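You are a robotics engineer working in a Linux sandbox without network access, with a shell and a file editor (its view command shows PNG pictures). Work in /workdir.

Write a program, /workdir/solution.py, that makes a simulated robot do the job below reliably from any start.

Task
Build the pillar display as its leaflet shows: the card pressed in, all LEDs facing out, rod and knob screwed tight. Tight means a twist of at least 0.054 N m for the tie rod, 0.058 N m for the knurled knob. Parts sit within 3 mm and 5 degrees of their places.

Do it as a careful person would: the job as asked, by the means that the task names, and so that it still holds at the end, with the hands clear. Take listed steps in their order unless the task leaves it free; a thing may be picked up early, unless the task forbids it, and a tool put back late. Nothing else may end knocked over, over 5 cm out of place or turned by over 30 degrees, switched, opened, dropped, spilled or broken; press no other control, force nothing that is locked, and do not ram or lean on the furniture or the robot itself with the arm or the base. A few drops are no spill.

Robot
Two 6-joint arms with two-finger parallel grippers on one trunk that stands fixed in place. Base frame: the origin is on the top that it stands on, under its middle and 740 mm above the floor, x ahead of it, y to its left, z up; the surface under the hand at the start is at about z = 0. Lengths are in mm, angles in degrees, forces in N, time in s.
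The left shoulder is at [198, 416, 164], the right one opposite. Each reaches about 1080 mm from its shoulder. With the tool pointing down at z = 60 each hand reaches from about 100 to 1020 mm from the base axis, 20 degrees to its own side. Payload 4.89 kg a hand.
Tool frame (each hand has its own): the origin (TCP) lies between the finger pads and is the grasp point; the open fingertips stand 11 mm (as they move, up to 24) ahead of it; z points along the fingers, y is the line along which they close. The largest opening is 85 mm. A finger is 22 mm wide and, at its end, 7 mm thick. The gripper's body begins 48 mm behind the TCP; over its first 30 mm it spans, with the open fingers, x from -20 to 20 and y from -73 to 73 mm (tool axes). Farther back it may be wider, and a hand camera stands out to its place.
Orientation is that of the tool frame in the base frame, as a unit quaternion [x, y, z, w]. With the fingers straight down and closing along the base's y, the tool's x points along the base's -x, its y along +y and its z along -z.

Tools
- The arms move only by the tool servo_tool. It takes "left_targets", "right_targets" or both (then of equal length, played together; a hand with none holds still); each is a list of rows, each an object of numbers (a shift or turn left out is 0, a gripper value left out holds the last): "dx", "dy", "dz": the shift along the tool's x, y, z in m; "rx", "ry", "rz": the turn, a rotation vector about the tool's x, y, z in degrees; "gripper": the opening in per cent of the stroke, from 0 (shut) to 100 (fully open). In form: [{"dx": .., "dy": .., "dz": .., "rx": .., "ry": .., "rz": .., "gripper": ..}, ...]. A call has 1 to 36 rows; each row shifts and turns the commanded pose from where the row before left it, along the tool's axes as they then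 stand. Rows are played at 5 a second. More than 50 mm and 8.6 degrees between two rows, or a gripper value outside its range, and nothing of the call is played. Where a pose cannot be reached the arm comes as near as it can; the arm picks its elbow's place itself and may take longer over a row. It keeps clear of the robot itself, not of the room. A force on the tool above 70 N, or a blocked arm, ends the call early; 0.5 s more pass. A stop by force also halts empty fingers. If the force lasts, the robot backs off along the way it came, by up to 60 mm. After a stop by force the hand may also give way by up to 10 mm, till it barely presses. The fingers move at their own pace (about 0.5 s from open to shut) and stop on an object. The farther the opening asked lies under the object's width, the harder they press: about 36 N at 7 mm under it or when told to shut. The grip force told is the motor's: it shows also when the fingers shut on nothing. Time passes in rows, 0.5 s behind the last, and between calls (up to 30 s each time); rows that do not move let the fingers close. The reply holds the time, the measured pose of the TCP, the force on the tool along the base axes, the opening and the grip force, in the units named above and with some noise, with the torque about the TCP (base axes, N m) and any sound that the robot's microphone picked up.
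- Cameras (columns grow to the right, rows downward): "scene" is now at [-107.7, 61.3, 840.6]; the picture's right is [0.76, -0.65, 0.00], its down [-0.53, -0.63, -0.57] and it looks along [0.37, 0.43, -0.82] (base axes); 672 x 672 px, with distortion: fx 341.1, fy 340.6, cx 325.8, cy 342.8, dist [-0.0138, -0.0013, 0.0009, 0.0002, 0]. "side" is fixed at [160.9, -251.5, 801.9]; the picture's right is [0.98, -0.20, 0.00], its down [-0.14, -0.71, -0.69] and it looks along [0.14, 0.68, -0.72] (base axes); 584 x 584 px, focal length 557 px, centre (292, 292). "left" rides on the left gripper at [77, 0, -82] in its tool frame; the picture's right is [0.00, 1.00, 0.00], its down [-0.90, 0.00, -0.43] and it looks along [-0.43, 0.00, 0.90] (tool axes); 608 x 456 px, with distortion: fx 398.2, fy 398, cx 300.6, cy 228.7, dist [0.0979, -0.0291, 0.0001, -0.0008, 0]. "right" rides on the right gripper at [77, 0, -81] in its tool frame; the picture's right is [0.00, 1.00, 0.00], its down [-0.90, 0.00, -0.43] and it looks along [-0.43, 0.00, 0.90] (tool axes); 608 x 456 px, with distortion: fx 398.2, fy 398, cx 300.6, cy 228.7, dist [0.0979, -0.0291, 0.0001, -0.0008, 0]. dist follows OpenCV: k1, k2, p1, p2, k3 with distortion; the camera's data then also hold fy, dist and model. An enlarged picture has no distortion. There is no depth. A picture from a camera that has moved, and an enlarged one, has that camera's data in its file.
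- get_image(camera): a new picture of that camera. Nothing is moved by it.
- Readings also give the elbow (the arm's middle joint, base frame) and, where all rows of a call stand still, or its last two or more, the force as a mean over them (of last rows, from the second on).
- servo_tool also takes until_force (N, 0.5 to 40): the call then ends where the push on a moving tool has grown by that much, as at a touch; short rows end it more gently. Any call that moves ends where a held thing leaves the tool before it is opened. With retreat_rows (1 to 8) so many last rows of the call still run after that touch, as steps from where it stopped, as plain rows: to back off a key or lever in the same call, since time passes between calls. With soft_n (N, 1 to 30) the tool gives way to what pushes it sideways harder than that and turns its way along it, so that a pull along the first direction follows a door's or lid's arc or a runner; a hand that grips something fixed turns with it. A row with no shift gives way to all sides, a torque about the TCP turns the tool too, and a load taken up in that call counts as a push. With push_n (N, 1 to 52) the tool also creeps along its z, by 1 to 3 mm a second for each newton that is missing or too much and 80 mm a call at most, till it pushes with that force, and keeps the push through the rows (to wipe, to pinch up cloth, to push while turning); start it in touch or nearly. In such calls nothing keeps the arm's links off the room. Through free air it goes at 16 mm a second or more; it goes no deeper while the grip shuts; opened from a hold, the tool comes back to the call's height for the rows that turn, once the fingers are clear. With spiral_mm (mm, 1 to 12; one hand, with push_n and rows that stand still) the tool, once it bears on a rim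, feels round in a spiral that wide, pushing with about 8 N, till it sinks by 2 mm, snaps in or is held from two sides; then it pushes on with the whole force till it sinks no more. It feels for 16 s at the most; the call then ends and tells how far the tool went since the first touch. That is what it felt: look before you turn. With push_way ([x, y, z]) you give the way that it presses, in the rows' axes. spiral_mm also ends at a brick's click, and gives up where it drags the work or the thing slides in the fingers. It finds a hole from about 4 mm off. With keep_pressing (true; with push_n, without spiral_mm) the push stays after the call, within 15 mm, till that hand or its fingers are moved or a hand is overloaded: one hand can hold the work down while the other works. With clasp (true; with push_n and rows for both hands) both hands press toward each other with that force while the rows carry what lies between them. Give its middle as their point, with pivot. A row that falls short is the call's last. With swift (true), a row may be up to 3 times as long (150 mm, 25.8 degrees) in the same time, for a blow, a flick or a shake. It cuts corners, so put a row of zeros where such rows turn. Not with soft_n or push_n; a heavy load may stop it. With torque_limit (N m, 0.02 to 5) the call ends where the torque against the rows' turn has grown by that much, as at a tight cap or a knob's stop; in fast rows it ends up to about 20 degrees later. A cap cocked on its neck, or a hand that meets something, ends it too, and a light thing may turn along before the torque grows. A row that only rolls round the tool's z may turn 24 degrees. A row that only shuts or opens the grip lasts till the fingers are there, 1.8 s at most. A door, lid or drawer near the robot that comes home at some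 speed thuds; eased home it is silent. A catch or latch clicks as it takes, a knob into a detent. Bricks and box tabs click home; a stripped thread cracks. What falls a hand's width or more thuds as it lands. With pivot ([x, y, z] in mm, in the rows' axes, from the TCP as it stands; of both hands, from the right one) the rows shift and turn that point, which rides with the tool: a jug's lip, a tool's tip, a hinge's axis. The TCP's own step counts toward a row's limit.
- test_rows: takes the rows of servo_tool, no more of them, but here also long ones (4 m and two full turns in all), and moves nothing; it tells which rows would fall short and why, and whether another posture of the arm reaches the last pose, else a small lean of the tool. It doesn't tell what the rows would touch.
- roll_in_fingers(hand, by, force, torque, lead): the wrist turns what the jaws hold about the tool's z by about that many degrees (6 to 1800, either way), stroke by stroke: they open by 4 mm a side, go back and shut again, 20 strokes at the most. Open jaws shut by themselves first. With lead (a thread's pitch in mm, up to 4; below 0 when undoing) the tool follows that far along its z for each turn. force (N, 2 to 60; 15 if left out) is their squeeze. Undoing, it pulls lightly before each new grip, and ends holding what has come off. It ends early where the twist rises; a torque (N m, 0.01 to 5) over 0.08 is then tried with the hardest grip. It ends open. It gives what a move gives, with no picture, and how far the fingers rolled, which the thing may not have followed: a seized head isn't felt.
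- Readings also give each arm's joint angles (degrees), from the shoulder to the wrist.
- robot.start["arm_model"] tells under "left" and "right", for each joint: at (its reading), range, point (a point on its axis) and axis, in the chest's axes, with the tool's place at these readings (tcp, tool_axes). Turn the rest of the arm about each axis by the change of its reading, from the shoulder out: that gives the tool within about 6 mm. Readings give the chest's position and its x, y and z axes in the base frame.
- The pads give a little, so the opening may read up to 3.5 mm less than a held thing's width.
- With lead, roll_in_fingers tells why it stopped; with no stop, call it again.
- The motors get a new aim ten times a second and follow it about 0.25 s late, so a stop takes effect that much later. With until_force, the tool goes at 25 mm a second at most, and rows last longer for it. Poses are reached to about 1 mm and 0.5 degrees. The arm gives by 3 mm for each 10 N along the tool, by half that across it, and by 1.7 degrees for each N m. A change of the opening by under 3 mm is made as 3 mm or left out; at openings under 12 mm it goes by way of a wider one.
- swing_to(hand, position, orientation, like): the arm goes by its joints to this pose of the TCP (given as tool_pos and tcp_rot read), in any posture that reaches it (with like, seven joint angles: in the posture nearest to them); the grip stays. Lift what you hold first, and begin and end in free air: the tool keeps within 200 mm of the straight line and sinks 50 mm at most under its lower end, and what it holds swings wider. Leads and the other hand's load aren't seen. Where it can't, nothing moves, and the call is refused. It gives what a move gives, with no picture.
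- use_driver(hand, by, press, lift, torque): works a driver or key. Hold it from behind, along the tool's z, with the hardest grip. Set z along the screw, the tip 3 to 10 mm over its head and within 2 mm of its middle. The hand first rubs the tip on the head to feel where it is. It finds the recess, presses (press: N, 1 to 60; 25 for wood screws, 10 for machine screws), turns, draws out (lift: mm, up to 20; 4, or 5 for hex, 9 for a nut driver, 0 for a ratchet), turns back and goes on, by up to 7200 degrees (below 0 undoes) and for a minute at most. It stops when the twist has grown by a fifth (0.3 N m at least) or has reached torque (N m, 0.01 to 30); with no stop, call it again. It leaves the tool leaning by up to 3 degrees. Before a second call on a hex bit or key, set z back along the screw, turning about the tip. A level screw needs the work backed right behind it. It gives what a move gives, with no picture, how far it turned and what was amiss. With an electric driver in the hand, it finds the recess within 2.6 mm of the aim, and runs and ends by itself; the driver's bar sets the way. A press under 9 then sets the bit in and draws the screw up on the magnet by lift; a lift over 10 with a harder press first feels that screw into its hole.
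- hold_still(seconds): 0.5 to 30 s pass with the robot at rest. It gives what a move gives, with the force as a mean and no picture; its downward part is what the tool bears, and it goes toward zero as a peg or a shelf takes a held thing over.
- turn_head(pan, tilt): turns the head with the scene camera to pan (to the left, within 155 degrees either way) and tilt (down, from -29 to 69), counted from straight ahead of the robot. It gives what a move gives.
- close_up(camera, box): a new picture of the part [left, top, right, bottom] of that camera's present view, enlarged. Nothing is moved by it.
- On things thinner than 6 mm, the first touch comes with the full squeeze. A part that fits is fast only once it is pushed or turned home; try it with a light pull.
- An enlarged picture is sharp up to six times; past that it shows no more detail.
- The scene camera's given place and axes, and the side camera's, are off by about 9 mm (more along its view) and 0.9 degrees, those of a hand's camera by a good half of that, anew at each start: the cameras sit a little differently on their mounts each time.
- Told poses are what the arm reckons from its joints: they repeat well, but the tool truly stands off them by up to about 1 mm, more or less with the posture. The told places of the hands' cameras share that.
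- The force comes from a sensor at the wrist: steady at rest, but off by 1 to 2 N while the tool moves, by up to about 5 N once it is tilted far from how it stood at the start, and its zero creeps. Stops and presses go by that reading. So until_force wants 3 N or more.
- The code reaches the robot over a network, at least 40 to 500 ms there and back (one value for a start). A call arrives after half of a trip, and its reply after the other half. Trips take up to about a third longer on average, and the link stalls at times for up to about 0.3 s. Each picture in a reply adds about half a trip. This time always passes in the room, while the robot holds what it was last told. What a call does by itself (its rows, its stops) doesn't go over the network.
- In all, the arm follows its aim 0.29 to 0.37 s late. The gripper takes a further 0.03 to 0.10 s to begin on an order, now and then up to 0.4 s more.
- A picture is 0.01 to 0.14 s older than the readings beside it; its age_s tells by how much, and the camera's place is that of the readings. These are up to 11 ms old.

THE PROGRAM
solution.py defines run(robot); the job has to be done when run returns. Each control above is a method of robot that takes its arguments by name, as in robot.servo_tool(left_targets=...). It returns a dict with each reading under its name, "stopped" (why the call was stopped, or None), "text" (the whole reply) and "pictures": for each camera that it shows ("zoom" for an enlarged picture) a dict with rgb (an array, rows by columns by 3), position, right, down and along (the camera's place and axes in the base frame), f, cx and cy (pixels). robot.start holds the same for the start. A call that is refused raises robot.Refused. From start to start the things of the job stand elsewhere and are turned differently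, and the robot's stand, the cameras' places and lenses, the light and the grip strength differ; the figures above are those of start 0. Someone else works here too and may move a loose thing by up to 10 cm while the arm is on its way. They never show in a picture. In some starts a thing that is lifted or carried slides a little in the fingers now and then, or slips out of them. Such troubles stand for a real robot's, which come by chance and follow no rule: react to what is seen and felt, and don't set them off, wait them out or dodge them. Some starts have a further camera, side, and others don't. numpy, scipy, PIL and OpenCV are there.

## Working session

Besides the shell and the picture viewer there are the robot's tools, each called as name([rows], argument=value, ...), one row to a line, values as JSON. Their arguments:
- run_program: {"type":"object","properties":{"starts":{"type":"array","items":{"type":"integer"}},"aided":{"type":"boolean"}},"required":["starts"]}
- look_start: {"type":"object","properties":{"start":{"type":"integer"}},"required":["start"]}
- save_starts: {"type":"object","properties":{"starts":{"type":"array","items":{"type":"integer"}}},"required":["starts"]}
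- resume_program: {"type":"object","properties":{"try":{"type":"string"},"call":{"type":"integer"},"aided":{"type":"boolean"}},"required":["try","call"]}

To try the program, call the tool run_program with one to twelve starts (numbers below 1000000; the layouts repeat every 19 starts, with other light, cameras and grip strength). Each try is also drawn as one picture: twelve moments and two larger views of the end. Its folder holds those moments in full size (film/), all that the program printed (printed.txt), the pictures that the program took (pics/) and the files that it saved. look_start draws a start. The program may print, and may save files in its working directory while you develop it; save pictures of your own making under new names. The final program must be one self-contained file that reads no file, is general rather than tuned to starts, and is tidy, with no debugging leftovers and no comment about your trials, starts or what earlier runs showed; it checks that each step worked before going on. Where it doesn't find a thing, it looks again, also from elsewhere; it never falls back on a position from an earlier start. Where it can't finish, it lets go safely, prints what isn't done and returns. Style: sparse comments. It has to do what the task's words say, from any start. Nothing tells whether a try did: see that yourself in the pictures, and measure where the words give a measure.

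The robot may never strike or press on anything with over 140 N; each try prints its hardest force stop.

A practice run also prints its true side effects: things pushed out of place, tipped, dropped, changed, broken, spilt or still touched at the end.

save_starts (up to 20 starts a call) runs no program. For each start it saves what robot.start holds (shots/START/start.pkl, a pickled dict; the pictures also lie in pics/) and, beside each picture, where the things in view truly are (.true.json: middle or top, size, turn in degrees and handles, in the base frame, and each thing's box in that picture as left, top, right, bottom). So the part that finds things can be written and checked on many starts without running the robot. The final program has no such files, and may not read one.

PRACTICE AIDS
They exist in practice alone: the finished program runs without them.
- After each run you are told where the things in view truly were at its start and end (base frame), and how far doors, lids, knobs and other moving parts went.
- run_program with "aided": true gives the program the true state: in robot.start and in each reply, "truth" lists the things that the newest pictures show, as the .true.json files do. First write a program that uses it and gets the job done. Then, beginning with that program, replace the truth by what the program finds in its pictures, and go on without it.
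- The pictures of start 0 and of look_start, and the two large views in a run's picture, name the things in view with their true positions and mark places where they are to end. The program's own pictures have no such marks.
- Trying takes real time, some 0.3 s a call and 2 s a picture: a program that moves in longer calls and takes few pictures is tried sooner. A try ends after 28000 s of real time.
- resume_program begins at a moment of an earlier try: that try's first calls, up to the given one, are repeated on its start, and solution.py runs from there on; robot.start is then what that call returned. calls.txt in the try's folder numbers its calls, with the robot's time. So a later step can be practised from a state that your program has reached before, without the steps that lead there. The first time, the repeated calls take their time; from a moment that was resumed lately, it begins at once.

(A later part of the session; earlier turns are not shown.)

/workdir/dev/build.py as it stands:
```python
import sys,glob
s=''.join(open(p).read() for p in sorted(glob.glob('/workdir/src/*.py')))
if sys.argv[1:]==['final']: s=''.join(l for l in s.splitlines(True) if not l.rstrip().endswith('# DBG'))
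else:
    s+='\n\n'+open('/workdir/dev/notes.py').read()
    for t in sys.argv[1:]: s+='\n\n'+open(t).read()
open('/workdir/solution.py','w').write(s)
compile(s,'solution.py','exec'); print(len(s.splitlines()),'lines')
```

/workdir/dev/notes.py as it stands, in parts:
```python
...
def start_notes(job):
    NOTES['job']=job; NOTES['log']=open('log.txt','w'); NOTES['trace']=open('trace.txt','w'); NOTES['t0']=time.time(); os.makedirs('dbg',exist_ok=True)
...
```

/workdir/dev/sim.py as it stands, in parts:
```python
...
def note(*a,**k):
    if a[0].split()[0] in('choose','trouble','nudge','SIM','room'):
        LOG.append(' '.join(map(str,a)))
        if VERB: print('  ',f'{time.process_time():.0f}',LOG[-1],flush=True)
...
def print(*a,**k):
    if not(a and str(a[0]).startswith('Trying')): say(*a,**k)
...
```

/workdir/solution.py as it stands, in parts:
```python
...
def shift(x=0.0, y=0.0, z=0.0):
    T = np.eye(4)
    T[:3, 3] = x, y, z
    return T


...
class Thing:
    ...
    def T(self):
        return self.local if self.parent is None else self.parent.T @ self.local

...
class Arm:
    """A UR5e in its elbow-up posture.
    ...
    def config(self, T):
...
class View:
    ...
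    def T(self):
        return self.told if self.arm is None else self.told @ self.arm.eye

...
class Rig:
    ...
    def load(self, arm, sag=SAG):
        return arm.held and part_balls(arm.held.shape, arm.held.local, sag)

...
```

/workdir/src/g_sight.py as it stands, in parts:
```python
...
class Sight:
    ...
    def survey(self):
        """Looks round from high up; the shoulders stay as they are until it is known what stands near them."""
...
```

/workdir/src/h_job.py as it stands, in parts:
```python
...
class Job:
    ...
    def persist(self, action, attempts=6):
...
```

```bash
cd /workdir; python3 dev/build.py final; python3 dev/unused.py | tail -7; sed -n 1,30p solution.py; grep -n "note(\|trace(\|errs(\|DBG\|Spy\|truth\|open(\|pickle\|import " solution.py; tail -16 solution.py; cp solution.py /tmp/final_065.py; rm -rf /tmp/src_065; cp -r src /tmp/src_065
```

```text
2821 lines
unused def run
default only odd_lines count
default only knob_poses count
default only likely_poses count
default only persist attempts
[]
"""Builds the pillar display: card, tie rod, four posts, four LED modules, cap and knob.

Lengths are in mm and angles in degrees; poses are 4 x 4 matrices.
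"""
import itertools
import math
from contextlib import suppress
from functools import lru_cache

import cv2
import numpy as np
from scipy.optimize import least_squares
from scipy.sparse.csgraph import dijkstra
from scipy.spatial.transform import Rotation

UP = np.array([0.0, 0.0, 1.0])


class Trouble(Exception):
    """A step did not work."""


# ---------------------------------------------------------------- poses

def shift(x=0.0, y=0.0, z=0.0):
    T = np.eye(4)
    T[:3, 3] = x, y, z
    return T


5:import itertools
6:import math
7:from contextlib import suppress
8:from functools import lru_cache
10:import cv2
11:import numpy as np
12:from scipy.optimize import least_squares
13:from scipy.sparse.csgraph import dijkstra
14:from scipy.spatial.transform import Rotation
                    self.rig.feel(arm, raised(arm.aim, -arm.held.corners()[:, 2].min() - 8), 5)
            arm.held = None
            with suppress(Trouble):
                self.loosen()
                if arm.T[2, 3] < OVERHEAD + 70:
                    self.rig.move(arm, raised(arm.aim, OVERHEAD + 70 - arm.T[2, 3]), 15)


def run(robot):
    job = Job(robot)
    try:
        job.build()
        print('The pillar display is built.')
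    except Exception as trouble:
        print(f'Stopped: {trouble}. Not done:', ', '.join(NAMES[kind] for kind in job.todo))
    job.withdraw()
```

run_program(starts=[181,182,183,184,185,186])

```text
start 181: the program ran to its end; ended at 1253 s after 440 calls; force stops 0; side effects: none; picture: runs/065_start181/film.png
truly, at the start (base frame, mm): pillar base middle [300.0, 470.0, 21.0], turned -92.0 degrees; corner post middle [280.0, 762.0, 75.0], turned -91.0 degrees; corner post middle [279.0, 707.0, 75.0], turned -91.0 degrees; corner post middle [344.0, 761.0, 75.0], turned -91.0 degrees; corner post middle [343.0, 706.0, 75.0], turned -91.0 degrees; narrow led module middle [237.0, 284.0, 64.0], turned -94.0 degrees; narrow led module middle [291.0, 280.0, 64.0], turned -94.0 degrees; narrow led module middle [345.0, 277.0, 64.0], turned -94.0 degrees; narrow led module middle [399.0, 274.0, 64.0], turned -94.0 degrees; pillar cap middle [343.0, 129.0, 13.0], turned -83.0 degrees; player card middle [343.0, 651.0, 34.0], turned -91.0 degrees; tie rod middle [276.0, 654.0, 83.0], turned -91.0 degrees; knurled knob middle [416.0, 445.0, 9.0], turned 126.0 degrees; magnet foot middle [312.0, -14.0, 18.0], turned -90.0 degrees; side lock middle [409.0, -38.0, 16.0], turned -90.0 degrees; carrying handle middle [471.0, -70.0, 26.0], turned -90.0 degrees
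truly, at the end (base frame, mm): pillar base middle [300.0, 470.0, 21.0], turned -92.0 degrees; corner post middle [336.0, 431.0, 85.0], turned 177.0 degrees; corner post middle [339.0, 506.0, 85.0], turned -92.0 degrees; corner post middle [261.0, 433.0, 85.0], turned -2.0 degrees; corner post middle [264.0, 508.0, 85.0], turned -92.0 degrees; narrow led module middle [338.0, 468.0, 94.0], turned 88.0 degrees; narrow led module middle [302.0, 508.0, 94.0], turned 177.0 degrees; narrow led module middle [298.0, 432.0, 94.0], turned -1.0 degrees; narrow led module middle [262.0, 471.0, 94.0], turned -93.0 degrees; pillar cap middle [300.0, 470.0, 161.0], turned -2.0 degrees; player card middle [317.0, 469.0, 65.0], turned -93.0 degrees; tie rod middle [300.0, 470.0, 105.0], turned -54.0 degrees; knurled knob middle [300.0, 470.0, 183.0], turned 95.0 degrees; module holder middle [334.0, 277.0, 14.0], turned -93.0 degrees; post holder middle [312.0, 706.0, 14.0], turned -91.0 degrees; pillar leaflet middle [588.0, 598.0, 133.0], turned -98.0 degrees
Trying again: the rod left the fingers.
Trying again: the rod is not where it was seen.
Trying again: the rod stands otherwise than it was thought to.
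Trying again: the cap stands otherwise than it was thought to.
Trying again: the cap has to be looked at again.
The pillar display is built.

start 182: the program ran to its end; ended at 1287 s after 464 calls; force stops 0; side effects: none; picture: runs/065_start182/film.png
truly, at the start (base frame, mm): pillar base middle [299.0, 527.0, 21.0], turned 90.0 degrees; corner post middle [291.0, 751.0, 75.0], turned -93.0 degrees; corner post middle [288.0, 696.0, 75.0], turned -93.0 degrees; corner post middle [355.0, 748.0, 75.0], turned -93.0 degrees; corner post middle [352.0, 693.0, 75.0], turned -93.0 degrees; narrow led module middle [232.0, 382.0, 64.0], turned -98.0 degrees; narrow led module middle [285.0, 374.0, 64.0], turned -98.0 degrees; narrow led module middle [339.0, 367.0, 64.0], turned -98.0 degrees; narrow led module middle [392.0, 359.0, 64.0], turned -98.0 degrees; pillar cap middle [97.0, 219.0, 13.0], turned -119.0 degrees; player card middle [349.0, 638.0, 34.0], turned -93.0 degrees; tie rod middle [282.0, 643.0, 83.0], turned -93.0 degrees; knurled knob middle [405.0, 491.0, 9.0], turned -46.0 degrees; pillar leaflet middle [575.0, 575.0, 133.0], turned -90.0 degrees; carrying handle middle [421.0, -20.0, 26.0], turned -90.0 degrees; side lock middle [359.0, 12.0, 16.0], turned -90.0 degrees
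truly, at the end (base frame, mm): pillar base middle [299.0, 527.0, 21.0], turned 90.0 degrees; corner post middle [336.0, 490.0, 85.0], turned -90.0 degrees; corner post middle [337.0, 564.0, 85.0], turned 0.0 degrees; corner post middle [261.0, 489.0, 85.0], turned -90.0 degrees; corner post middle [261.0, 564.0, 85.0], turned -89.0 degrees; narrow led module middle [337.0, 527.0, 94.0], turned 89.0 degrees; narrow led module middle [300.0, 564.0, 94.0], turned 180.0 degrees; narrow led module middle [299.0, 489.0, 94.0], turned 1.0 degrees; narrow led module middle [261.0, 527.0, 94.0], turned -90.0 degrees; pillar cap middle [299.0, 527.0, 161.0], turned 90.0 degrees; player card middle [282.0, 526.0, 65.0], turned 90.0 degrees; tie rod middle [299.0, 527.0, 105.0], turned -135.0 degrees; knurled knob middle [299.0, 527.0, 183.0], turned -129.0 degrees; module holder middle [310.0, 369.0, 14.0], turned -98.0 degrees; post holder middle [320.0, 695.0, 14.0], turned -93.0 degrees; pillar leaflet middle [575.0, 575.0, 133.0], turned -90.0 degrees
Trying again: the module does not go in.
Trying again: the module does not go in.
Trying again: the left arm has no free path.
Trying again: the knob has to be looked at again.
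The pillar display is built.

start 183: the program ran to its end; ended at 1017 s after 365 calls; force stops 0; side effects: none; picture: runs/065_start183/film.png
truly, at the start (base frame, mm): pillar base middle [404.0, 484.0, 21.0], turned 161.0 degrees; corner post middle [322.0, 741.0, 75.0], turned -85.0 degrees; corner post middle [326.0, 686.0, 75.0], turned -85.0 degrees; corner post middle [386.0, 746.0, 75.0], turned -85.0 degrees; corner post middle [390.0, 692.0, 75.0], turned -85.0 degrees; narrow led module middle [256.0, 305.0, 64.0], turned -94.0 degrees; narrow led module middle [309.0, 301.0, 64.0], turned -94.0 degrees; narrow led module middle [363.0, 298.0, 64.0], turned -94.0 degrees; narrow led module middle [417.0, 294.0, 64.0], turned -94.0 degrees; pillar cap middle [558.0, 236.0, 13.0], turned -104.0 degrees; player card middle [395.0, 637.0, 34.0], turned -85.0 degrees; tie rod middle [328.0, 633.0, 83.0], turned -85.0 degrees; knurled knob middle [227.0, 392.0, 9.0], turned -148.0 degrees; pillar leaflet middle [625.0, 555.0, 133.0], turned -90.0 degrees; magnet foot middle [312.0, -14.0, 18.0], turned -90.0 degrees; side lock middle [409.0, -38.0, 16.0], turned -90.0 degrees
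truly, at the end (base frame, mm): pillar base middle [404.0, 484.0, 21.0], turned 161.0 degrees; corner post middle [381.0, 532.0, 85.0], turned -109.0 degrees; corner post middle [452.0, 508.0, 85.0], turned -110.0 degrees; corner post middle [428.0, 437.0, 85.0], turned 160.0 degrees; corner post middle [357.0, 461.0, 85.0], turned -111.0 degrees; narrow led module middle [417.0, 520.0, 94.0], turned 160.0 degrees; narrow led module middle [440.0, 472.0, 94.0], turned 71.0 degrees; narrow led module middle [392.0, 449.0, 94.0], turned -19.0 degrees; narrow led module middle [369.0, 497.0, 94.0], turned -109.0 degrees; pillar cap middle [405.0, 484.0, 161.0], turned -19.0 degrees; player card middle [399.0, 468.0, 65.0], turned 161.0 degrees; tie rod middle [404.0, 484.0, 105.0], turned -110.0 degrees; knurled knob middle [404.0, 484.0, 183.0], turned -144.0 degrees; pillar leaflet middle [625.0, 555.0, 133.0], turned -90.0 degrees; module holder middle [350.0, 298.0, 14.0], turned -93.0 degrees; post holder middle [359.0, 689.0, 14.0], turned -85.0 degrees
Trying again: the cap stands otherwise than it was thought to.
The pillar display is built.

start 184: the program ran to its end; ended at 1206 s after 441 calls; force stops 0; side effects: none; picture: runs/065_start184/film.png
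truly, at the start (base frame, mm): pillar base middle [210.0, 121.0, 21.0], turned -27.0 degrees; corner post middle [395.0, 304.0, 75.0], turned -89.0 degrees; corner post middle [396.0, 249.0, 75.0], turned -89.0 degrees; corner post middle [459.0, 305.0, 75.0], turned -89.0 degrees; corner post middle [460.0, 250.0, 75.0], turned -89.0 degrees; narrow led module middle [303.0, -74.0, 64.0], turned -87.0 degrees; narrow led module middle [357.0, -71.0, 64.0], turned -87.0 degrees; narrow led module middle [411.0, -68.0, 64.0], turned -87.0 degrees; narrow led module middle [465.0, -65.0, 64.0], turned -87.0 degrees; pillar cap middle [197.0, -219.0, 13.0], turned -175.0 degrees; player card middle [462.0, 195.0, 34.0], turned -89.0 degrees; tie rod middle [395.0, 195.0, 83.0], turned -89.0 degrees; knurled knob middle [454.0, 117.0, 9.0], turned 18.0 degrees; post holder middle [428.0, 249.0, 14.0], turned -89.0 degrees; pillar leaflet middle [622.0, 137.0, 133.0], turned -91.0 degrees; module holder middle [384.0, -69.0, 14.0], turned -87.0 degrees
truly, at the end (base frame, mm): pillar base middle [210.0, 121.0, 21.0], turned -27.0 degrees; corner post middle [260.0, 137.0, 85.0], turned -116.0 degrees; corner post middle [226.0, 70.0, 85.0], turned -117.0 degrees; corner post middle [159.0, 104.0, 85.0], turned -117.0 degrees; corner post middle [193.0, 171.0, 85.0], turned -117.0 degrees; narrow led module middle [193.0, 87.0, 94.0], turned -27.0 degrees; narrow led module middle [243.0, 103.0, 94.0], turned 63.0 degrees; narrow led module middle [226.0, 154.0, 94.0], turned 152.0 degrees; narrow led module middle [176.0, 139.0, 94.0], turned -117.0 degrees; pillar cap middle [210.0, 120.0, 161.0], turned -117.0 degrees; player card middle [217.0, 136.0, 65.0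], turned -27.0 degrees; tie rod middle [210.0, 121.0, 105.0], turned -72.0 degrees; knurled knob middle [210.0, 121.0, 183.0], turned -35.0 degrees; post holder middle [429.0, 249.0, 14.0], turned -88.0 degrees; module holder middle [384.0, -69.0, 14.0], turned -87.0 degrees; pillar leaflet middle [622.0, 137.0, 133.0], turned -91.0 degrees
Trying again: the rack stands otherwise than it was thought to.
Trying again: the card has slid in the fingers.
Trying again: the post left the fingers.
The pillar display is built.

start 185: the program ran to its end; ended at 981 s after 339 calls; force stops 0; side effects: none; picture: runs/065_start185/film.png
truly, at the start (base frame, mm): pillar base middle [218.0, 65.0, 21.0], turned -93.0 degrees; corner post middle [197.0, 319.0, 75.0], turned -77.0 degrees; corner post middle [209.0, 266.0, 75.0], turned -77.0 degrees; corner post middle [259.0, 334.0, 75.0], turned -77.0 degrees; corner post middle [271.0, 280.0, 75.0], turned -77.0 degrees; narrow led module middle [132.0, -146.0, 64.0], turned -64.0 degrees; narrow led module middle [181.0, -122.0, 64.0], turned -64.0 degrees; narrow led module middle [229.0, -98.0, 64.0], turned -64.0 degrees; narrow led module middle [278.0, -74.0, 64.0], turned -64.0 degrees; pillar cap middle [174.0, -307.0, 13.0], turned 175.0 degrees; player card middle [284.0, 227.0, 34.0], turned -77.0 degrees; tie rod middle [218.0, 213.0, 83.0], turned -77.0 degrees; knurled knob middle [364.0, -294.0, 9.0], turned 134.0 degrees; pillar leaflet middle [475.0, 24.0, 133.0], turned -97.0 degrees; carrying handle middle [421.0, -470.0, 26.0], turned -90.0 degrees; lock holder middle [385.0, -470.0, 7.0], turned -90.0 degrees
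truly, at the end (base frame, mm): pillar base middle [218.0, 65.0, 21.0], turned -93.0 degrees; corner post middle [257.0, 101.0, 85.0], turned -2.0 degrees; corner post middle [179.0, 29.0, 85.0], turned -93.0 degrees; corner post middle [254.0, 26.0, 85.0], turned -93.0 degrees; corner post middle [182.0, 104.0, 85.0], turned -93.0 degrees; narrow led module middle [216.0, 27.0, 94.0], turned -3.0 degrees; narrow led module middle [180.0, 67.0, 94.0], turned -92.0 degrees; narrow led module middle [256.0, 63.0, 94.0], turned 87.0 degrees; narrow led module middle [219.0, 103.0, 94.0], turned 177.0 degrees; pillar cap middle [218.0, 65.0, 161.0], turned -93.0 degrees; player card middle [235.0, 63.0, 65.0], turned -93.0 degrees; tie rod middle [218.0, 65.0, 105.0], turned -89.0 degrees; knurled knob middle [218.0, 65.0, 183.0], turned 103.0 degrees; module holder middle [205.0, -110.0, 14.0], turned -64.0 degrees; pillar leaflet middle [475.0, 24.0, 133.0], turned -97.0 degrees; post holder middle [240.0, 273.0, 14.0], turned -77.0 degrees
The pillar display is built.

start 186: the program ran to its end; ended at 82 s after 34 calls; force stops 0; side effects: none; picture: runs/065_start186/film.png
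truly, at the start (base frame, mm): pillar base middle [246.0, 572.0, 21.0], turned -99.0 degrees; corner post middle [366.0, 701.0, 75.0], turned -72.0 degrees; corner post middle [383.0, 648.0, 75.0], turned -72.0 degrees; corner post middle [427.0, 721.0, 75.0], turned -72.0 degrees; corner post middle [444.0, 668.0, 75.0], turned -72.0 degrees; narrow led module middle [206.0, 362.0, 64.0], turned -76.0 degrees; narrow led module middle [259.0, 376.0, 64.0], turned -76.0 degrees; narrow led module middle [311.0, 389.0, 64.0], turned -76.0 degrees; narrow led module middle [364.0, 402.0, 64.0], turned -76.0 degrees; pillar cap middle [408.0, 227.0, 13.0], turned -96.0 degrees; player card middle [461.0, 616.0, 34.0], turned -72.0 degrees; tie rod middle [397.0, 597.0, 83.0], turned -72.0 degrees; knurled knob middle [471.0, 500.0, 9.0], turned -40.0 degrees; carrying handle middle [471.0, -70.0, 26.0], turned -90.0 degrees; side lock middle [409.0, -38.0, 16.0], turned -90.0 degrees; lock holder middle [435.0, -70.0, 7.0], turned -90.0 degrees
truly, at the end (base frame, mm): pillar base middle [246.0, 572.0, 21.0], turned -99.0 degrees; corner post middle [366.0, 701.0, 75.0], turned -72.0 degrees; corner post middle [383.0, 648.0, 75.0], turned -72.0 degrees; corner post middle [427.0, 721.0, 75.0], turned -72.0 degrees; corner post middle [444.0, 668.0, 75.0], turned -72.0 degrees; narrow led module middle [206.0, 362.0, 64.0], turned -76.0 degrees; narrow led module middle [259.0, 376.0, 64.0], turned -76.0 degrees; narrow led module middle [311.0, 389.0, 64.0], turned -76.0 degrees; narrow led module middle [364.0, 402.0, 64.0], turned -76.0 degrees; pillar cap middle [408.0, 227.0, 13.0], turned -96.0 degrees; player card middle [461.0, 616.0, 34.0], turned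 -72.0 degrees; tie rod middle [397.0, 597.0, 83.0], turned -72.0 degrees; knurled knob middle [471.0, 500.0, 9.0], turned -40.0 degrees
Stopped: the left arm did not get there: it fell short. Not done: card, tie rod, corner post, corner post, corner post, corner post, LED module, LED module, LED module, LED module, cap, knob
```

```bash
cd /workdir; cat runs/065_start186/calls.txt | tail -14; ls runs/065_start186 runs/065_start186/pics | head -50; python3 dev/build.py
```

```text
21 50.4 s servo_tool
22 50.6 s close_up
23 56.3 s servo_tool
24 56.5 s close_up
25 59.6 s servo_tool
26 59.7 s close_up
27 63.3 s servo_tool
28 63.5 s close_up
29 68.6 s servo_tool
30 68.8 s close_up
31 73.1 s servo_tool
32 73.4 s close_up
33 79.1 s servo_tool
34 82.0 s servo_tool
runs/065_start186:
calls.txt
film
film.png
pics
printed.txt
solution.py

runs/065_start186/pics:
000_left.json
000_left.png
000_right.json
000_right.png
000_scene.json
000_scene.png
000_side.json
000_side.png
002_zoom.json
002_zoom.png
003_zoom.json
003_zoom.png
004_zoom.json
004_zoom.png
005_zoom.json
005_zoom.png
008_zoom.json
008_zoom.png
009_zoom.json
009_zoom.png
010_zoom.json
010_zoom.png
011_zoom.json
011_zoom.png
014_zoom.json
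014_zoom.png
017_zoom.json
017_zoom.png
020_zoom.json
020_zoom.png
022_zoom.json
022_zoom.png
025_zoom.json
025_zoom.png
028_zoom.json
028_zoom.png
031_zoom.json
031_zoom.png
033_zoom.json
033_zoom.png
036_zoom.json
2914 lines
```

View /workdir/runs/065_start186/film.png

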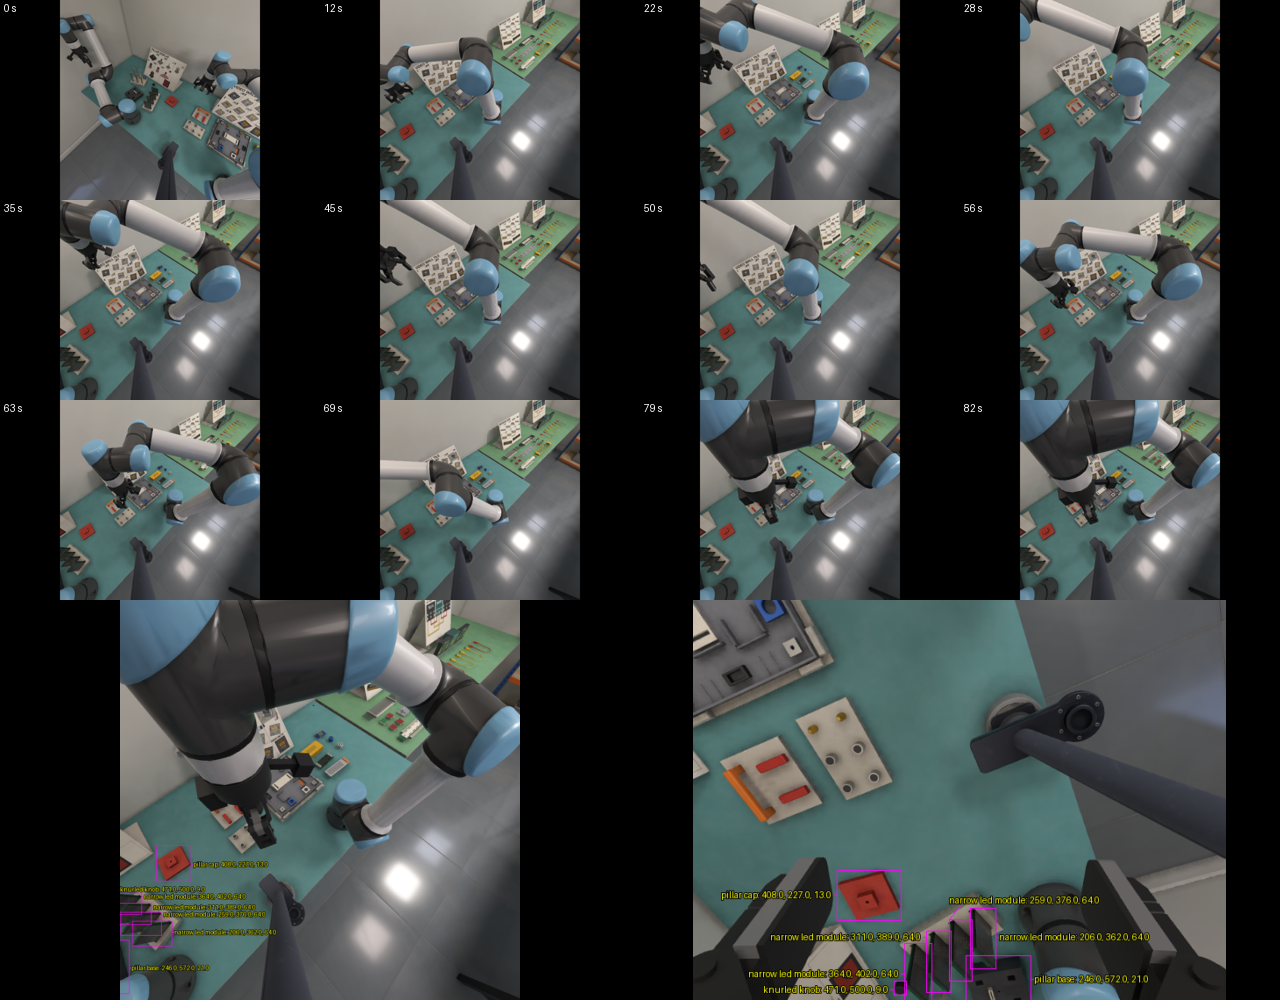

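```bash
cd /workdir; cat > dev/tail_prep.py <<'E'
def run(robot):
    job=Job(robot); start_notes(job)
    try:
        job.sight.survey(); job.persist(job.prepare); print('prepared')
    except Exception as t:
        note('STOP', __import__('traceback').format_exc()); print('Stopped',t)
E
python3 dev/build.py dev/tail_prep.py
```

```text
2922 lines
```

run_program(starts=[186])

```text
start 186: the program ran to its end; ended at 84 s after 34 calls; force stops 0; side effects: none; picture: runs/066_start186/film.png
truly, at the start (base frame, mm): pillar base middle [246.0, 572.0, 21.0], turned -99.0 degrees; corner post middle [366.0, 701.0, 75.0], turned -72.0 degrees; corner post middle [383.0, 648.0, 75.0], turned -72.0 degrees; corner post middle [427.0, 721.0, 75.0], turned -72.0 degrees; corner post middle [444.0, 668.0, 75.0], turned -72.0 degrees; narrow led module middle [206.0, 362.0, 64.0], turned -76.0 degrees; narrow led module middle [259.0, 376.0, 64.0], turned -76.0 degrees; narrow led module middle [311.0, 389.0, 64.0], turned -76.0 degrees; narrow led module middle [364.0, 402.0, 64.0], turned -76.0 degrees; pillar cap middle [408.0, 227.0, 13.0], turned -96.0 degrees; player card middle [461.0, 616.0, 34.0], turned -72.0 degrees; tie rod middle [397.0, 597.0, 83.0], turned -72.0 degrees; knurled knob middle [471.0, 500.0, 9.0], turned -40.0 degrees; carrying handle middle [471.0, -70.0, 26.0], turned -90.0 degrees; side lock middle [409.0, -38.0, 16.0], turned -90.0 degrees; lock holder middle [435.0, -70.0, 7.0], turned -90.0 degrees
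truly, at the end (base frame, mm): pillar base middle [246.0, 572.0, 21.0], turned -99.0 degrees; corner post middle [366.0, 701.0, 75.0], turned -72.0 degrees; corner post middle [383.0, 648.0, 75.0], turned -72.0 degrees; corner post middle [427.0, 721.0, 75.0], turned -72.0 degrees; corner post middle [444.0, 668.0, 75.0], turned -72.0 degrees; narrow led module middle [206.0, 362.0, 64.0], turned -76.0 degrees; narrow led module middle [259.0, 376.0, 64.0], turned -76.0 degrees; narrow led module middle [311.0, 389.0, 64.0], turned -76.0 degrees; narrow led module middle [364.0, 402.0, 64.0], turned -76.0 degrees; pillar cap middle [408.0, 227.0, 13.0], turned -96.0 degrees; player card middle [461.0, 616.0, 34.0], turned -72.0 degrees; tie rod middle [397.0, 597.0, 83.0], turned -72.0 degrees; knurled knob middle [471.0, 500.0, 9.0], turned -40.0 degrees
Stopped the left arm did not get there: it fell short
```

```bash
cd /workdir; cat runs/066_start186/log.txt | cut -c1-200 | tail -45; tail -5 runs/066_start186/trace.txt | cut -c1-600; tail -3 runs/066_start186/errs.txt; cat src/b_arm.py
```

```text
1 spot base 4 1.02 [236. 587.] -98
1 spot holder 4 0.67 [384. 655.] -70
1 spot rack 4 0.93 [274. 394.] -75
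1 spot knob 4 1.07 [459. 514.] 0
12 spot knob 6 0.56 [93. -7.] 0
12 spot holder 7 0.68 [284. -63.] -89
12 spot rack 7 0.53 [ 327. -235.] -89
12 spot knob 7 0.52 [91. -8.] 0
12 spot knob 8 0.52 [ 260. -644.] 0
30 spot holder 10 0.55 [307. 398.] 13
30 spot rack 10 1.13 [281. 386.] -75
30 spot knob 10 1.15 [466. 507.] 0
47 spot base 13 0.51 [ 648. -176.] 12
47 spot holder 13 0.71 [288. -65.] -90
53 spot holder 14 0.55 [257. 382.] 11
53 survey 14 [ 740. 1080. -910.] base 1.02 holder 0.71 rack 1.13 cap 1.29 knob 1.15
58 spot holder 15 0.60 [286. -66.] -92
58 locate holder [288. -65.] 0.71 #1
61 spot holder 16 0.62 [291. -61.] -90
61 locate holder [358.   5.] 0.71 #2
65 spot holder 17 0.54 [282. -71.] -94
65 locate holder [ 218. -135.] 0.71 #3
70 spot holder 18 0.55 [416. 639.] 108
70 locate holder [480 400] 0.71 #4
75 locate holder [200 400] 0.71 #5
84 STOP Traceback (most recent call last):
  File "solution.py", line 2920, in run
    job.sight.survey(); job.persist(job.prepare); print('prepared')
    ~~~~~~~~~~~~~~~~^^
  File "solution.py", line 2077, in survey
    self.locate(max(self.sought, key=lambda thing: self.sought[thing][0]), enough=0.85)
    ~~~~~~~~~~~^^^^^^^^^^^^^^^^^^^^^^^^^^^^^^^^^^^^^^^^^^^^^^^^^^^^^^^^^^^^^^^^^^^^^^^^
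  File "solution.py", line 2129, in locate
    self.scan(self.rig.picture(self.vantage(team, [], self.around([*spot, 0], (470, 540)))), centre)
                               ~~~~~~~~~~~~^^^^^^^^^^^^^^^^^^^^^^^^^^^^^^^^^^^^^^^^^^^^^^^
  File "solution.py", line 2110, in vantage
    self.rig.travel(arm, T, effort)
    ~~~~~~~~~~~~~~~^^^^^^^^^^^^^^^^
  File "solution.py", line 1903, in travel
    self.move(arm, path[:len(path) - len(steps)] + [blend(a, b, f) for a, b in steps for f in (0.34, 0.67, 1)])
    ~~~~~~~~~^^^^^^^^^^^^^^^^^^^^^^^^^^^^^^^^^^^^^^^^^^^^^^^^^^^^^^^^^^^^^^^^^^^^^^^^^^^^^^^^^^^^^^^^^^^^^^^^^^
  File "solution.py", line 1764, in move
    raise Trouble(f'the {arm.name} arm did not get there: {stopped}')
<run_path>.Trouble: the left arm did not get there: it fell short

65.3 r 9 {} [ 197.  -147.1  369.9] 85.1 [0.2, 0.3, 0.2]   {"right joints allow a turn about the tool's z of": [160.0, -180.0]}
70.5 r 16 {} [417.3 290.9 347.7] 85.1 [0.0, -0.3, 0.3]   {"right joints allow a turn about the tool's z of": [180.0, -160.0]}
75.1 r 9 {} [199.8 274.  348.3] 85.1 [0.2, 0.5, -0.2]   {"right joints allow a turn about the tool's z of": [190.0, -150.0]}
81.1 r 15 {} [ 55.5 -91.2 518.1] 85.1 [0.3, 0.4, -0.3]   {"right joints allow a turn about the tool's z of": [170.0, -170.0]}
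84.0 l 23 {} [107.5 810.2 321.8] 85.1 [-0.2, 0.5, 0.4]   {'left hand out of reach, approached as far as the arm can': 'row 10 (row 10: joint 6 at its end (1 is at the shoulder); short by 9.0 mm and 6.0 degrees)', "left joints allow a turn about the tool's z of": [350.0, 0.0]}
('right', 9, [-217.119, -16.854, 0.289, 0.008, -0.062, 29.991], [-0.2, -0.083, -0.363, -0.048, -0.162, -0.011], [1.163, 661.579, 587.972, -0.129, 0.052, 0.404])
('right', 15, [-144.098, -365.518, 169.446, -7.865, 1.675, -23.306], [-0.342, 0.26, 0.1, 0.159, -0.033, 0.247], [1.164, 299.557, 760.099, -0.003, 0.001, 0.003])
('left', 23, [7.568, -228.91, 63.008, -31.313, 8.199, 147.062], [-24.968, 121.21, -40.608, 25.14, -3.429, -81.487], [1.862, 397.456, 559.723, 0.156, -0.098, -0.733])


# ---------------------------------------------------------------- the arms

PAD = 12.0  # a grasp's point lies this far ahead of the TCP
SAG = 24.0  # how far a part may slide in the fingers and still be held
HOVER = SAG + 8
OVERHEAD = 190.0  # above everything on the table
MAST = np.array([(0, 0, 35, 62), (45, 0, 100, 45), (-55, 0, 100, 45)]
                + [(13 - 0.2 * z, 0, z, 40) for z in range(140, 800, 50)] + [(-140, 0, 860, 100)], float)


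def fingertip(opening):
    """How far the fingers' ends are ahead of the TCP."""
    return math.sqrt(57 ** 2 - (opening / 2 - 5) ** 2) - 32.5


def finger_boxes(opening):
    half, tip = opening / 2, fingertip(opening)
    one = [((-11, half, tip - 7), (11, half + 7, tip)), ((-11, half, tip - 38), (11, half + 14, tip - 6)),
           ((-14, half + 2, tip - 58), (14, half + 32, tip - 40)), ((-18, 20, -84), (18, 65 + opening / 8, -56)),
           ((-18, half / 2 + 8, -58), (18, half / 2 + 48, tip - 58))]
    one = np.array(one, float)
    return np.sort(np.concatenate([one, one * (1, -1, 1)]), axis=1)


@lru_cache(128)
def hand_model(opening):
    balls = [fill(low, high, 5 if high[2] > -30 else 10) for low, high in finger_boxes(opening)]
    body = [(0, 0, -74, 28), (0, 22, -74, 27), (0, -22, -74, 27), (0, 0, -115, 44), (0, 0, -155, 46),
            (83, 0, -96, 26), (55, 0, -112, 22), (-44, 0, -102, 31)]
    return np.concatenate([np.concatenate(balls) + (0, 0, 0, 1), body])


def hand_balls(opening):
    """The gripper and its camera as balls in the tool frame, margins included."""
    return hand_model(round(opening))


def part_balls(shape, T, sag=SAG):
    """A part held at pose T in the tool frame as balls, with the room that it takes if it slides down."""
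    low, high = shape.bounds
    balls = fill(np.minimum(low, -6) * (1, 1, 0) - sag * UP, np.maximum(high, 6), 9)
    return np.c_[apply(T, balls[:, :3]), balls[:, 3]]


def carried(T, balls):
    """Balls given in the tool frame, at poses T."""
    points = np.einsum('nij,kj->nki', T[:, :3, :3], balls[:, :3]) + T[:, None, :3, 3]
    return np.concatenate([points, np.broadcast_to(balls[:, 3:], points.shape[:2] + (1,))], -1)


class Arm:
    """A UR5e in its elbow-up posture.

    A config is (heading, reach and height of the wrist, pitch, lean, roll), angles in radians.
    """
    UPPER, FORE, SHOULDER, ASIDE, WRIST, TOOL = 425.0, 392.0, 164.0, 134.0, 100.0, 242.0
    HOUSING = ((70, 64), (115, 72), (147, 77))  # the shoulder as balls along its axis

    def __init__(self, name, foot):
        self.name, self.foot = name, np.array([foot[0], foot[1], 0.0])
        self.side = -1.0 if name == 'left' else 1.0
        self.column = np.array([(*foot[:2], z, r) for z, r in ((15, 80), (80, 66), (160, 66), (195, 62))])
        self.T, self.aim = np.eye(4), np.eye(4)
        self.opening, self.shut = 85.0, False
        self.held, self.gripped, self.slid, self.unsure = None, 0.0, 0.0, False
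        self.eye, self.calibrated = np.eye(4), False

    def axes(self, heading, pitch):
        zero = np.zeros_like(heading)
        ahead = np.stack([np.cos(heading), np.sin(heading), zero], -1)
        left = np.stack([-np.sin(heading), np.cos(heading), zero], -1)
        c, s = np.cos(pitch)[..., None], np.sin(pitch)[..., None]
        return ahead, left, c * ahead - s * UP, -s * ahead - c * UP

    def config(self, T):
        x, z = T[..., :3, 0], T[..., :3, 2]
        w = T[..., :3, 3] - self.TOOL * z - self.foot
        reach = np.sqrt(np.maximum(w[..., 0] ** 2 + w[..., 1] ** 2 - self.ASIDE ** 2, 0))
        heading = np.arctan2(w[..., 1], w[..., 0]) - self.side * np.arctan2(self.ASIDE, reach)
        heading = (heading + math.pi) % (2 * math.pi) - math.pi
        ahead, left, _, _ = self.axes(heading, heading)
        pitch = np.arctan2(-(z * ahead).sum(-1), -z[..., 2])
        link = self.axes(heading, pitch)[2]
        lean = np.arcsin(np.clip((z * left).sum(-1), -1, 1))
        roll = np.arctan2((x * np.cross(z, link)).sum(-1), -(x * link).sum(-1))
        return np.stack([heading, reach, w[..., 2], pitch, lean, roll], -1)

    def pose(self, c):
        heading, reach, height, pitch, lean, roll = np.moveaxis(c, -1, 0)
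        ahead, left, link, down = self.axes(heading, pitch)
        z = np.cos(lean)[..., None] * down + np.sin(lean)[..., None] * left
        x = np.sin(roll)[..., None] * np.cross(z, link) - np.cos(roll)[..., None] * link
        T = np.zeros(heading.shape + (4, 4))
        T[..., :3, 0], T[..., :3, 1], T[..., :3, 2], T[..., 3, 3] = x, np.cross(z, x), z, 1
        T[..., :3, 3] = (self.foot + reach[..., None] * ahead + self.side * self.ASIDE * left
                         + height[..., None] * UP + self.TOOL * z)
        return T

    def links(self, T):
        """For poses T: the room left to the joints' limits, and the links as balls."""
        heading, reach, height, pitch, lean, roll = np.moveaxis(self.config(T), -1, 0)
        ahead, left, link, _ = self.axes(heading, pitch)
        inward = self.side * left
        a, h = reach - self.WRIST * np.cos(pitch), height + self.WRIST * np.sin(pitch) - self.SHOULDER
        span = np.maximum(np.hypot(a, h), 40)
        lift = np.arctan2(a, h) - np.arccos(
            np.clip((span ** 2 + self.UPPER ** 2 - self.FORE ** 2) / (2 * span * self.UPPER), -1, 1))
        room = np.minimum.reduce([
            span - 162, 800 - span, reach - 50, 3 * (166 - np.degrees(np.abs(heading))),
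            3 * (168 - np.degrees(np.abs(roll))), 3 * (np.degrees(lift) + 88), 3 * (66 - np.degrees(np.abs(lean)))])
        shoulder = self.foot + self.SHOULDER * UP
        elbow = shoulder + self.UPPER * (np.sin(lift)[:, None] * ahead + np.cos(lift)[:, None] * UP)
        wrist = shoulder + a[:, None] * ahead + h[:, None] * UP
        hand, z = T[:, :3, 3] - self.TOOL * T[:, :3, 2], T[:, :3, 2]
        balls = [(shoulder + s * inward, r) for s, r in self.HOUSING]
        balls += [(shoulder + f * (elbow - shoulder) + 138 * inward, 60) for f in np.linspace(0.1, 0.9, 7)]
        balls += [(elbow + s * inward, 72) for s in (7, 80, 150)]
        balls += [(elbow + f * (wrist - elbow) + 7 * inward, 54) for f in np.linspace(0.15, 0.9, 6)]
        balls += [(wrist + s * inward, 54) for s in (-15, 60, 130)]
        balls += [(wrist + self.ASIDE * inward - 25 * link, 54), (hand - 50 * link, 54),
                  (hand - 20 * z, 54), (hand + 45 * z, 50)]
        return room, np.stack([np.c_[p, np.full(len(p), r)] for p, r in balls], 1)

    def body(self, T, opening):
        """The hand as a few large balls, with the margin that the robot keeps to itself."""
        hand = [(0, 0, -80, 44), (0, 0, -120, 54), (83, 0, -96, 35), (-44, 0, -102, 41)]
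        for s in (-1, 1):
            hand += [(0, s * (opening / 2 + 7), 8, 29), (0, s * (opening / 2 + 18), -28, 32),
                     (0, s * (50 + opening / 8), -62, 34)]
        return carried(T, np.array(hand))

    def bulk(self, T):
        """The whole arm as large balls, with what it holds."""
        balls = [self.links(T)[1], self.body(T, 85)]
        if self.held:
            *half, top = self.held.shape.bounds[1]
            axis = apply(self.held.local, lattice((0,), (0,), np.linspace(0, top, 4)))
            balls.append(carried(T, np.c_[axis, np.full(4, norm(half) + 10)]))
        return np.concatenate(balls, 1)

    def collar_gaps(self, balls):
        """For each pose, the least gap between the balls and the wide part of the first joint, just over the table."""
        d = np.stack([norm(balls[..., :2] - self.foot[:2]) - 99, np.abs(balls[..., 2] - 77) - 39], -1)
        return (norm(np.maximum(d, 0)) + np.minimum(d.max(-1), 0) - balls[..., 3]).min(1)


def ball_gaps(a, b):
    """The least gap between balls a (poses, balls, 4) and balls b, for each pose."""
    d = norm(a[:, :, None, :3] - b[..., None, :, :3]) - a[:, :, None, 3] - b[..., None, :, 3]
    return d.min((1, 2))


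def walls(ends):
    far, left, right = ends
    return [(np.eye(4), np.array([b], float)) for b in (
        [(far - 10, -3000, 0), (3000, 3000, 3000)], [(-3000, left + 20, 0), (3000, 3000, 3000)],
        [(-3000, -3000, 0), (3000, right - 20, 3000)])]


class World:
    """What stands where, and how much room an arm has among it."""

    def __init__(self, arms):
        self.arms, self.things, self.fixed, self.margin = arms, [], [], 0.0
        self.shunned = {arm: [] for arm in arms}  # poses that an arm has failed to get to

    def other(self, arm):
        return self.arms[arm is self.arms[0]]

    def fence(self, leaflet, ends):
        """Takes in the walls, the leaflet and whatever stands beyond the kit on either side."""
        ys = [t.T[1, 3] for t in self.things] + [leaflet[1, 3]]
        spans = [(-228, 228), (-3000, min(ys) - leaflet[1, 3] - 260), (max(ys) - leaflet[1, 3] + 260, 3000)]
        self.fixed = [(leaflet @ turn(y=35), np.array([[(0, a, -10), (60, b, 40)], [(-14, a, 40), (60, b, 345)]]))
                      for a, b in spans]
        self.fixed += [(leaflet, np.array([[(120, a, 0), (200, b, 170)]], float)) for a, b in spans[:1]]
        self.fixed += [(np.eye(4), np.array([b], float)) for b in (
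            [(150, -3000, 0), (3000, min(ys) - 200, 75)], [(150, max(ys) + 200, 0), (3000, 3000, 75)])]
        self.fixed += walls(ends)

    def on(self, parent, kind=None):
        return [t for t in self.things if t.parent is parent and kind in (None, t.kind)]

    def solids(self, ignore=()):
        loose = [t for t in self.things if not isinstance(t.parent, Arm) and t not in ignore]
        return [t.solid for t in loose] + self.fixed

    def ball_room(self, balls, ignore=(), cap=40.0):
        room = np.minimum((balls[..., 2] - balls[..., 3]).min(-1) + 1, cap)
        for T, boxes in self.solids(ignore):
            corners = apply(T, lattice(*zip(boxes[:, 0].min(0), boxes[:, 1].max(0))))
            reach = balls[..., 3:] + cap
            near = ((balls[..., :3] > corners.min(0) - reach) & (balls[..., :3] < corners.max(0) + reach)).all(-1)
            if near.any():
                picked = balls[near]
                np.minimum.at(room, np.nonzero(near)[0], box_distances(picked[:, :3], T, boxes) - picked[:, 3])
        return room

    def room(self, arm, poses, opening, ignore=(), load=None):
        """The least free distance at each pose; below zero it is out of reach or touches something."""
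        T = np.array(poses).reshape(-1, 4, 4)
        room, links = arm.links(T)
        whole = np.concatenate([links, arm.body(T, opening)], 1)
        columns = np.concatenate([a.column for a in self.arms])
        room = np.minimum.reduce([
            room, ball_gaps(whole[:, 22:], links[:, :3]) + 2, ball_gaps(whole[:, 22:], links[:, 3:10]) + 6,
            ball_gaps(arm.body(T, 85), links[:, 13:20]) - 4, ball_gaps(whole[:, 13:], columns),
            ball_gaps(whole[:, 3:], MAST)]) - self.margin
        live = room > -5
        if live.any():
            hand = hand_balls(opening) if load is None else np.concatenate([hand_balls(opening), load])
            hand = carried(T[live], hand)
            room[live] = np.minimum.reduce([room[live], self.ball_room(links[live], ignore),
                                            self.ball_room(hand, ignore, 20.0),
                                            *(a.collar_gaps(hand) for a in self.arms)])
            if load is not None:
                robot = np.concatenate([links[live, :10], np.tile(arm.column, (live.sum(), 1, 1))], 1)
                room[live] = np.minimum(room[live], ball_gaps(hand[:, -len(load):], robot) - 4)
        return room

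    def swing(self, arm, ignore=()):
        """The headings that the arm can turn to before its shoulder sweeps into something."""
        now = arm.config(arm.T)[0]
        headings = now + np.radians(np.arange(-200, 201))
        inward = arm.side * arm.axes(headings, headings)[1]
        balls = [np.c_[arm.foot + arm.SHOULDER * UP + s * inward, np.full(len(inward), r)] for s, r in arm.HOUSING]
        room = self.ball_room(np.stack(balls, 1), ignore) - self.margin / 2
        tight = room < min(room[200], 1) - 0.01
        above, below = np.nonzero(tight[200:])[0], np.nonzero(tight[200::-1])[0]
        return (headings[201 - below[0]] if len(below) else -math.pi,
                headings[199 + above[0]] if len(above) else math.pi)
```

save_starts(starts=[186,167])

```text
shots/186: start.pkl, pics/000_scene.true.json, pics/000_right.true.json, pics/000_left.true.json, pics/000_side.true.json
shots/167: start.pkl, pics/000_scene.true.json, pics/000_right.true.json, pics/000_left.true.json, pics/000_side.true.json
```

```bash
cd /workdir; python3 - <<'E'
import pickle,glob,numpy as np,importlib.util
from scipy.spatial.transform import Rotation
spec=importlib.util.spec_from_file_location('S','/workdir/solution.py'); S=importlib.util.module_from_spec(spec); spec.loader.exec_module(S)
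for f in sorted(glob.glob('shots/*/start.pkl'),key=lambda f:int(f.split('/')[1])):
    s=pickle.load(open(f,'rb')); out=[f.split('/')[1]]
    for n in ('left','right'):
        a=S.Arm(n,np.add(s['arm_model'][n]['point'][0],s['chest position'])); T=S.shift(*s[n+'_tool_pos']); T[:3,:3]=Rotation.from_quat(s[n+'_tcp_rot']).as_matrix()
        c=a.config(T); out+=[np.round(np.degrees(c[[0,5]])),np.round(s[n+'_joint angles'])[[0,6]],s['arm_model'][n]['range'][-1]]
    print(*out)
print(s['arm_model']['left']['range'])
E
grep " l " runs/062_start167/trace.txt | head -4 | cut -c1-200
```

```text
0 [ 88. -88.] [-88. -88.] [-175.0, 175.0] [ 35. -35.] [35. 35.] [-175.0, 175.0]
1 [-18.  18.] [18. 18.] [-175.0, 175.0] [-19.  19.] [-20. -20.] [-175.0, 175.0]
2 [-25.  25.] [25. 25.] [-175.0, 175.0] [-33.  33.] [-33. -33.] [-175.0, 175.0]
3 [ 18. -18.] [-18. -18.] [-175.0, 175.0] [ 24. -24.] [24. 24.] [-175.0, 175.0]
4 [-11.  11.] [11. 11.] [-175.0, 175.0] [ 10. -10.] [10. 10.] [-175.0, 175.0]
5 [-28.  28.] [28. 28.] [-175.0, 175.0] [-23.  23.] [-24. -24.] [-175.0, 175.0]
6 [ 31. -31.] [-31. -31.] [-175.0, 175.0] [ 34. -34.] [34. 34.] [-175.0, 175.0]
7 [-31.  31.] [31. 31.] [-175.0, 175.0] [-19.  19.] [-19. -19.] [-175.0, 175.0]
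8 [ 29. -30.] [-29. -30.] [-175.0, 175.0] [ 33. -33.] [33. 33.] [-175.0, 175.0]
9 [ 21. -21.] [-21. -21.] [-175.0, 175.0] [ 21. -21.] [21. 21.] [-175.0, 175.0]
10 [ 35. -35.] [-35. -35.] [-175.0, 175.0] [ 42. -42.] [42. 42.] [-175.0, 175.0]
11 [ 30. -30.] [-30. -30.] [-175.0, 175.0] [ 29. -29.] [29. 29.] [-175.0, 175.0]
12 [ 33. -33.] [-33. -33.] [-175.0, 175.0] [ 41. -42.] [42. 42.] [-175.0, 175.0]
13 [ 16. -16.] [-16. -16.] [-175.0, 175.0] [ 17. -17.] [17. 17.] [-175.0, 175.0]
14 [-13.  13.] [13. 13.] [-175.0, 175.0] [ 1. -1.] [1. 1.] [-175.0, 175.0]
15 [ 25. -25.] [-25. -25.] [-175.0, 175.0] [ 41. -41.] [40. 41.] [-175.0, 175.0]
16 [-22.  22.] [22. 22.] [-175.0, 175.0] [-15.  15.] [-15. -15.] [-175.0, 175.0]
17 [ 17. -17.] [-17. -17.] [-175.0, 175.0] [ 18. -18.] [18. 18.] [-175.0, 175.0]
18 [ 32. -32.] [-32. -32.] [-175.0, 175.0] [ 42. -42.] [42. 42.] [-175.0, 175.0]
167 [ 29. -29.] [-29. -29.] [-175.0, 175.0] [ 33. -33.] [33. 33.] [-175.0, 175.0]
186 [ 98. -98.] [113. 113.] [-175.0, 175.0] [ 36. -36.] [36. 36.] [-175.0, 175.0]
[[-170.0, 170.0], [-95.0, 112.0], [0.0, 0.0], [2.0, 164.0], [-66.0, 273.0], [-170.0, 170.0], [-175.0, 175.0]]
24.7 l 8 {} [460.  486.5 492.4] 85.0 [0.3, -0.3, -0.5]   {"left joints allow a turn about the tool's z of": [170.0, -170.0]}
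36.7 l 6 {} [367.8 561.2 508.1] 85.0 [0.9, 0.2, -0.6]   {"left joints allow a turn about the tool's z of": [170.0, -170.0]}
50.7 l 12 {} [473.4 368.8 508. ] 85.0 [-0.1, 0.1, -0.9]   {"left joints allow a turn about the tool's z of": [170.0, -170.0]}
62.2 l 7 {} [376.6 303.4 525.8] 85.0 [0.3, -0.6, -1.0]   {"left joints allow a turn about the tool's z of": [170.0, -170.0]}
```

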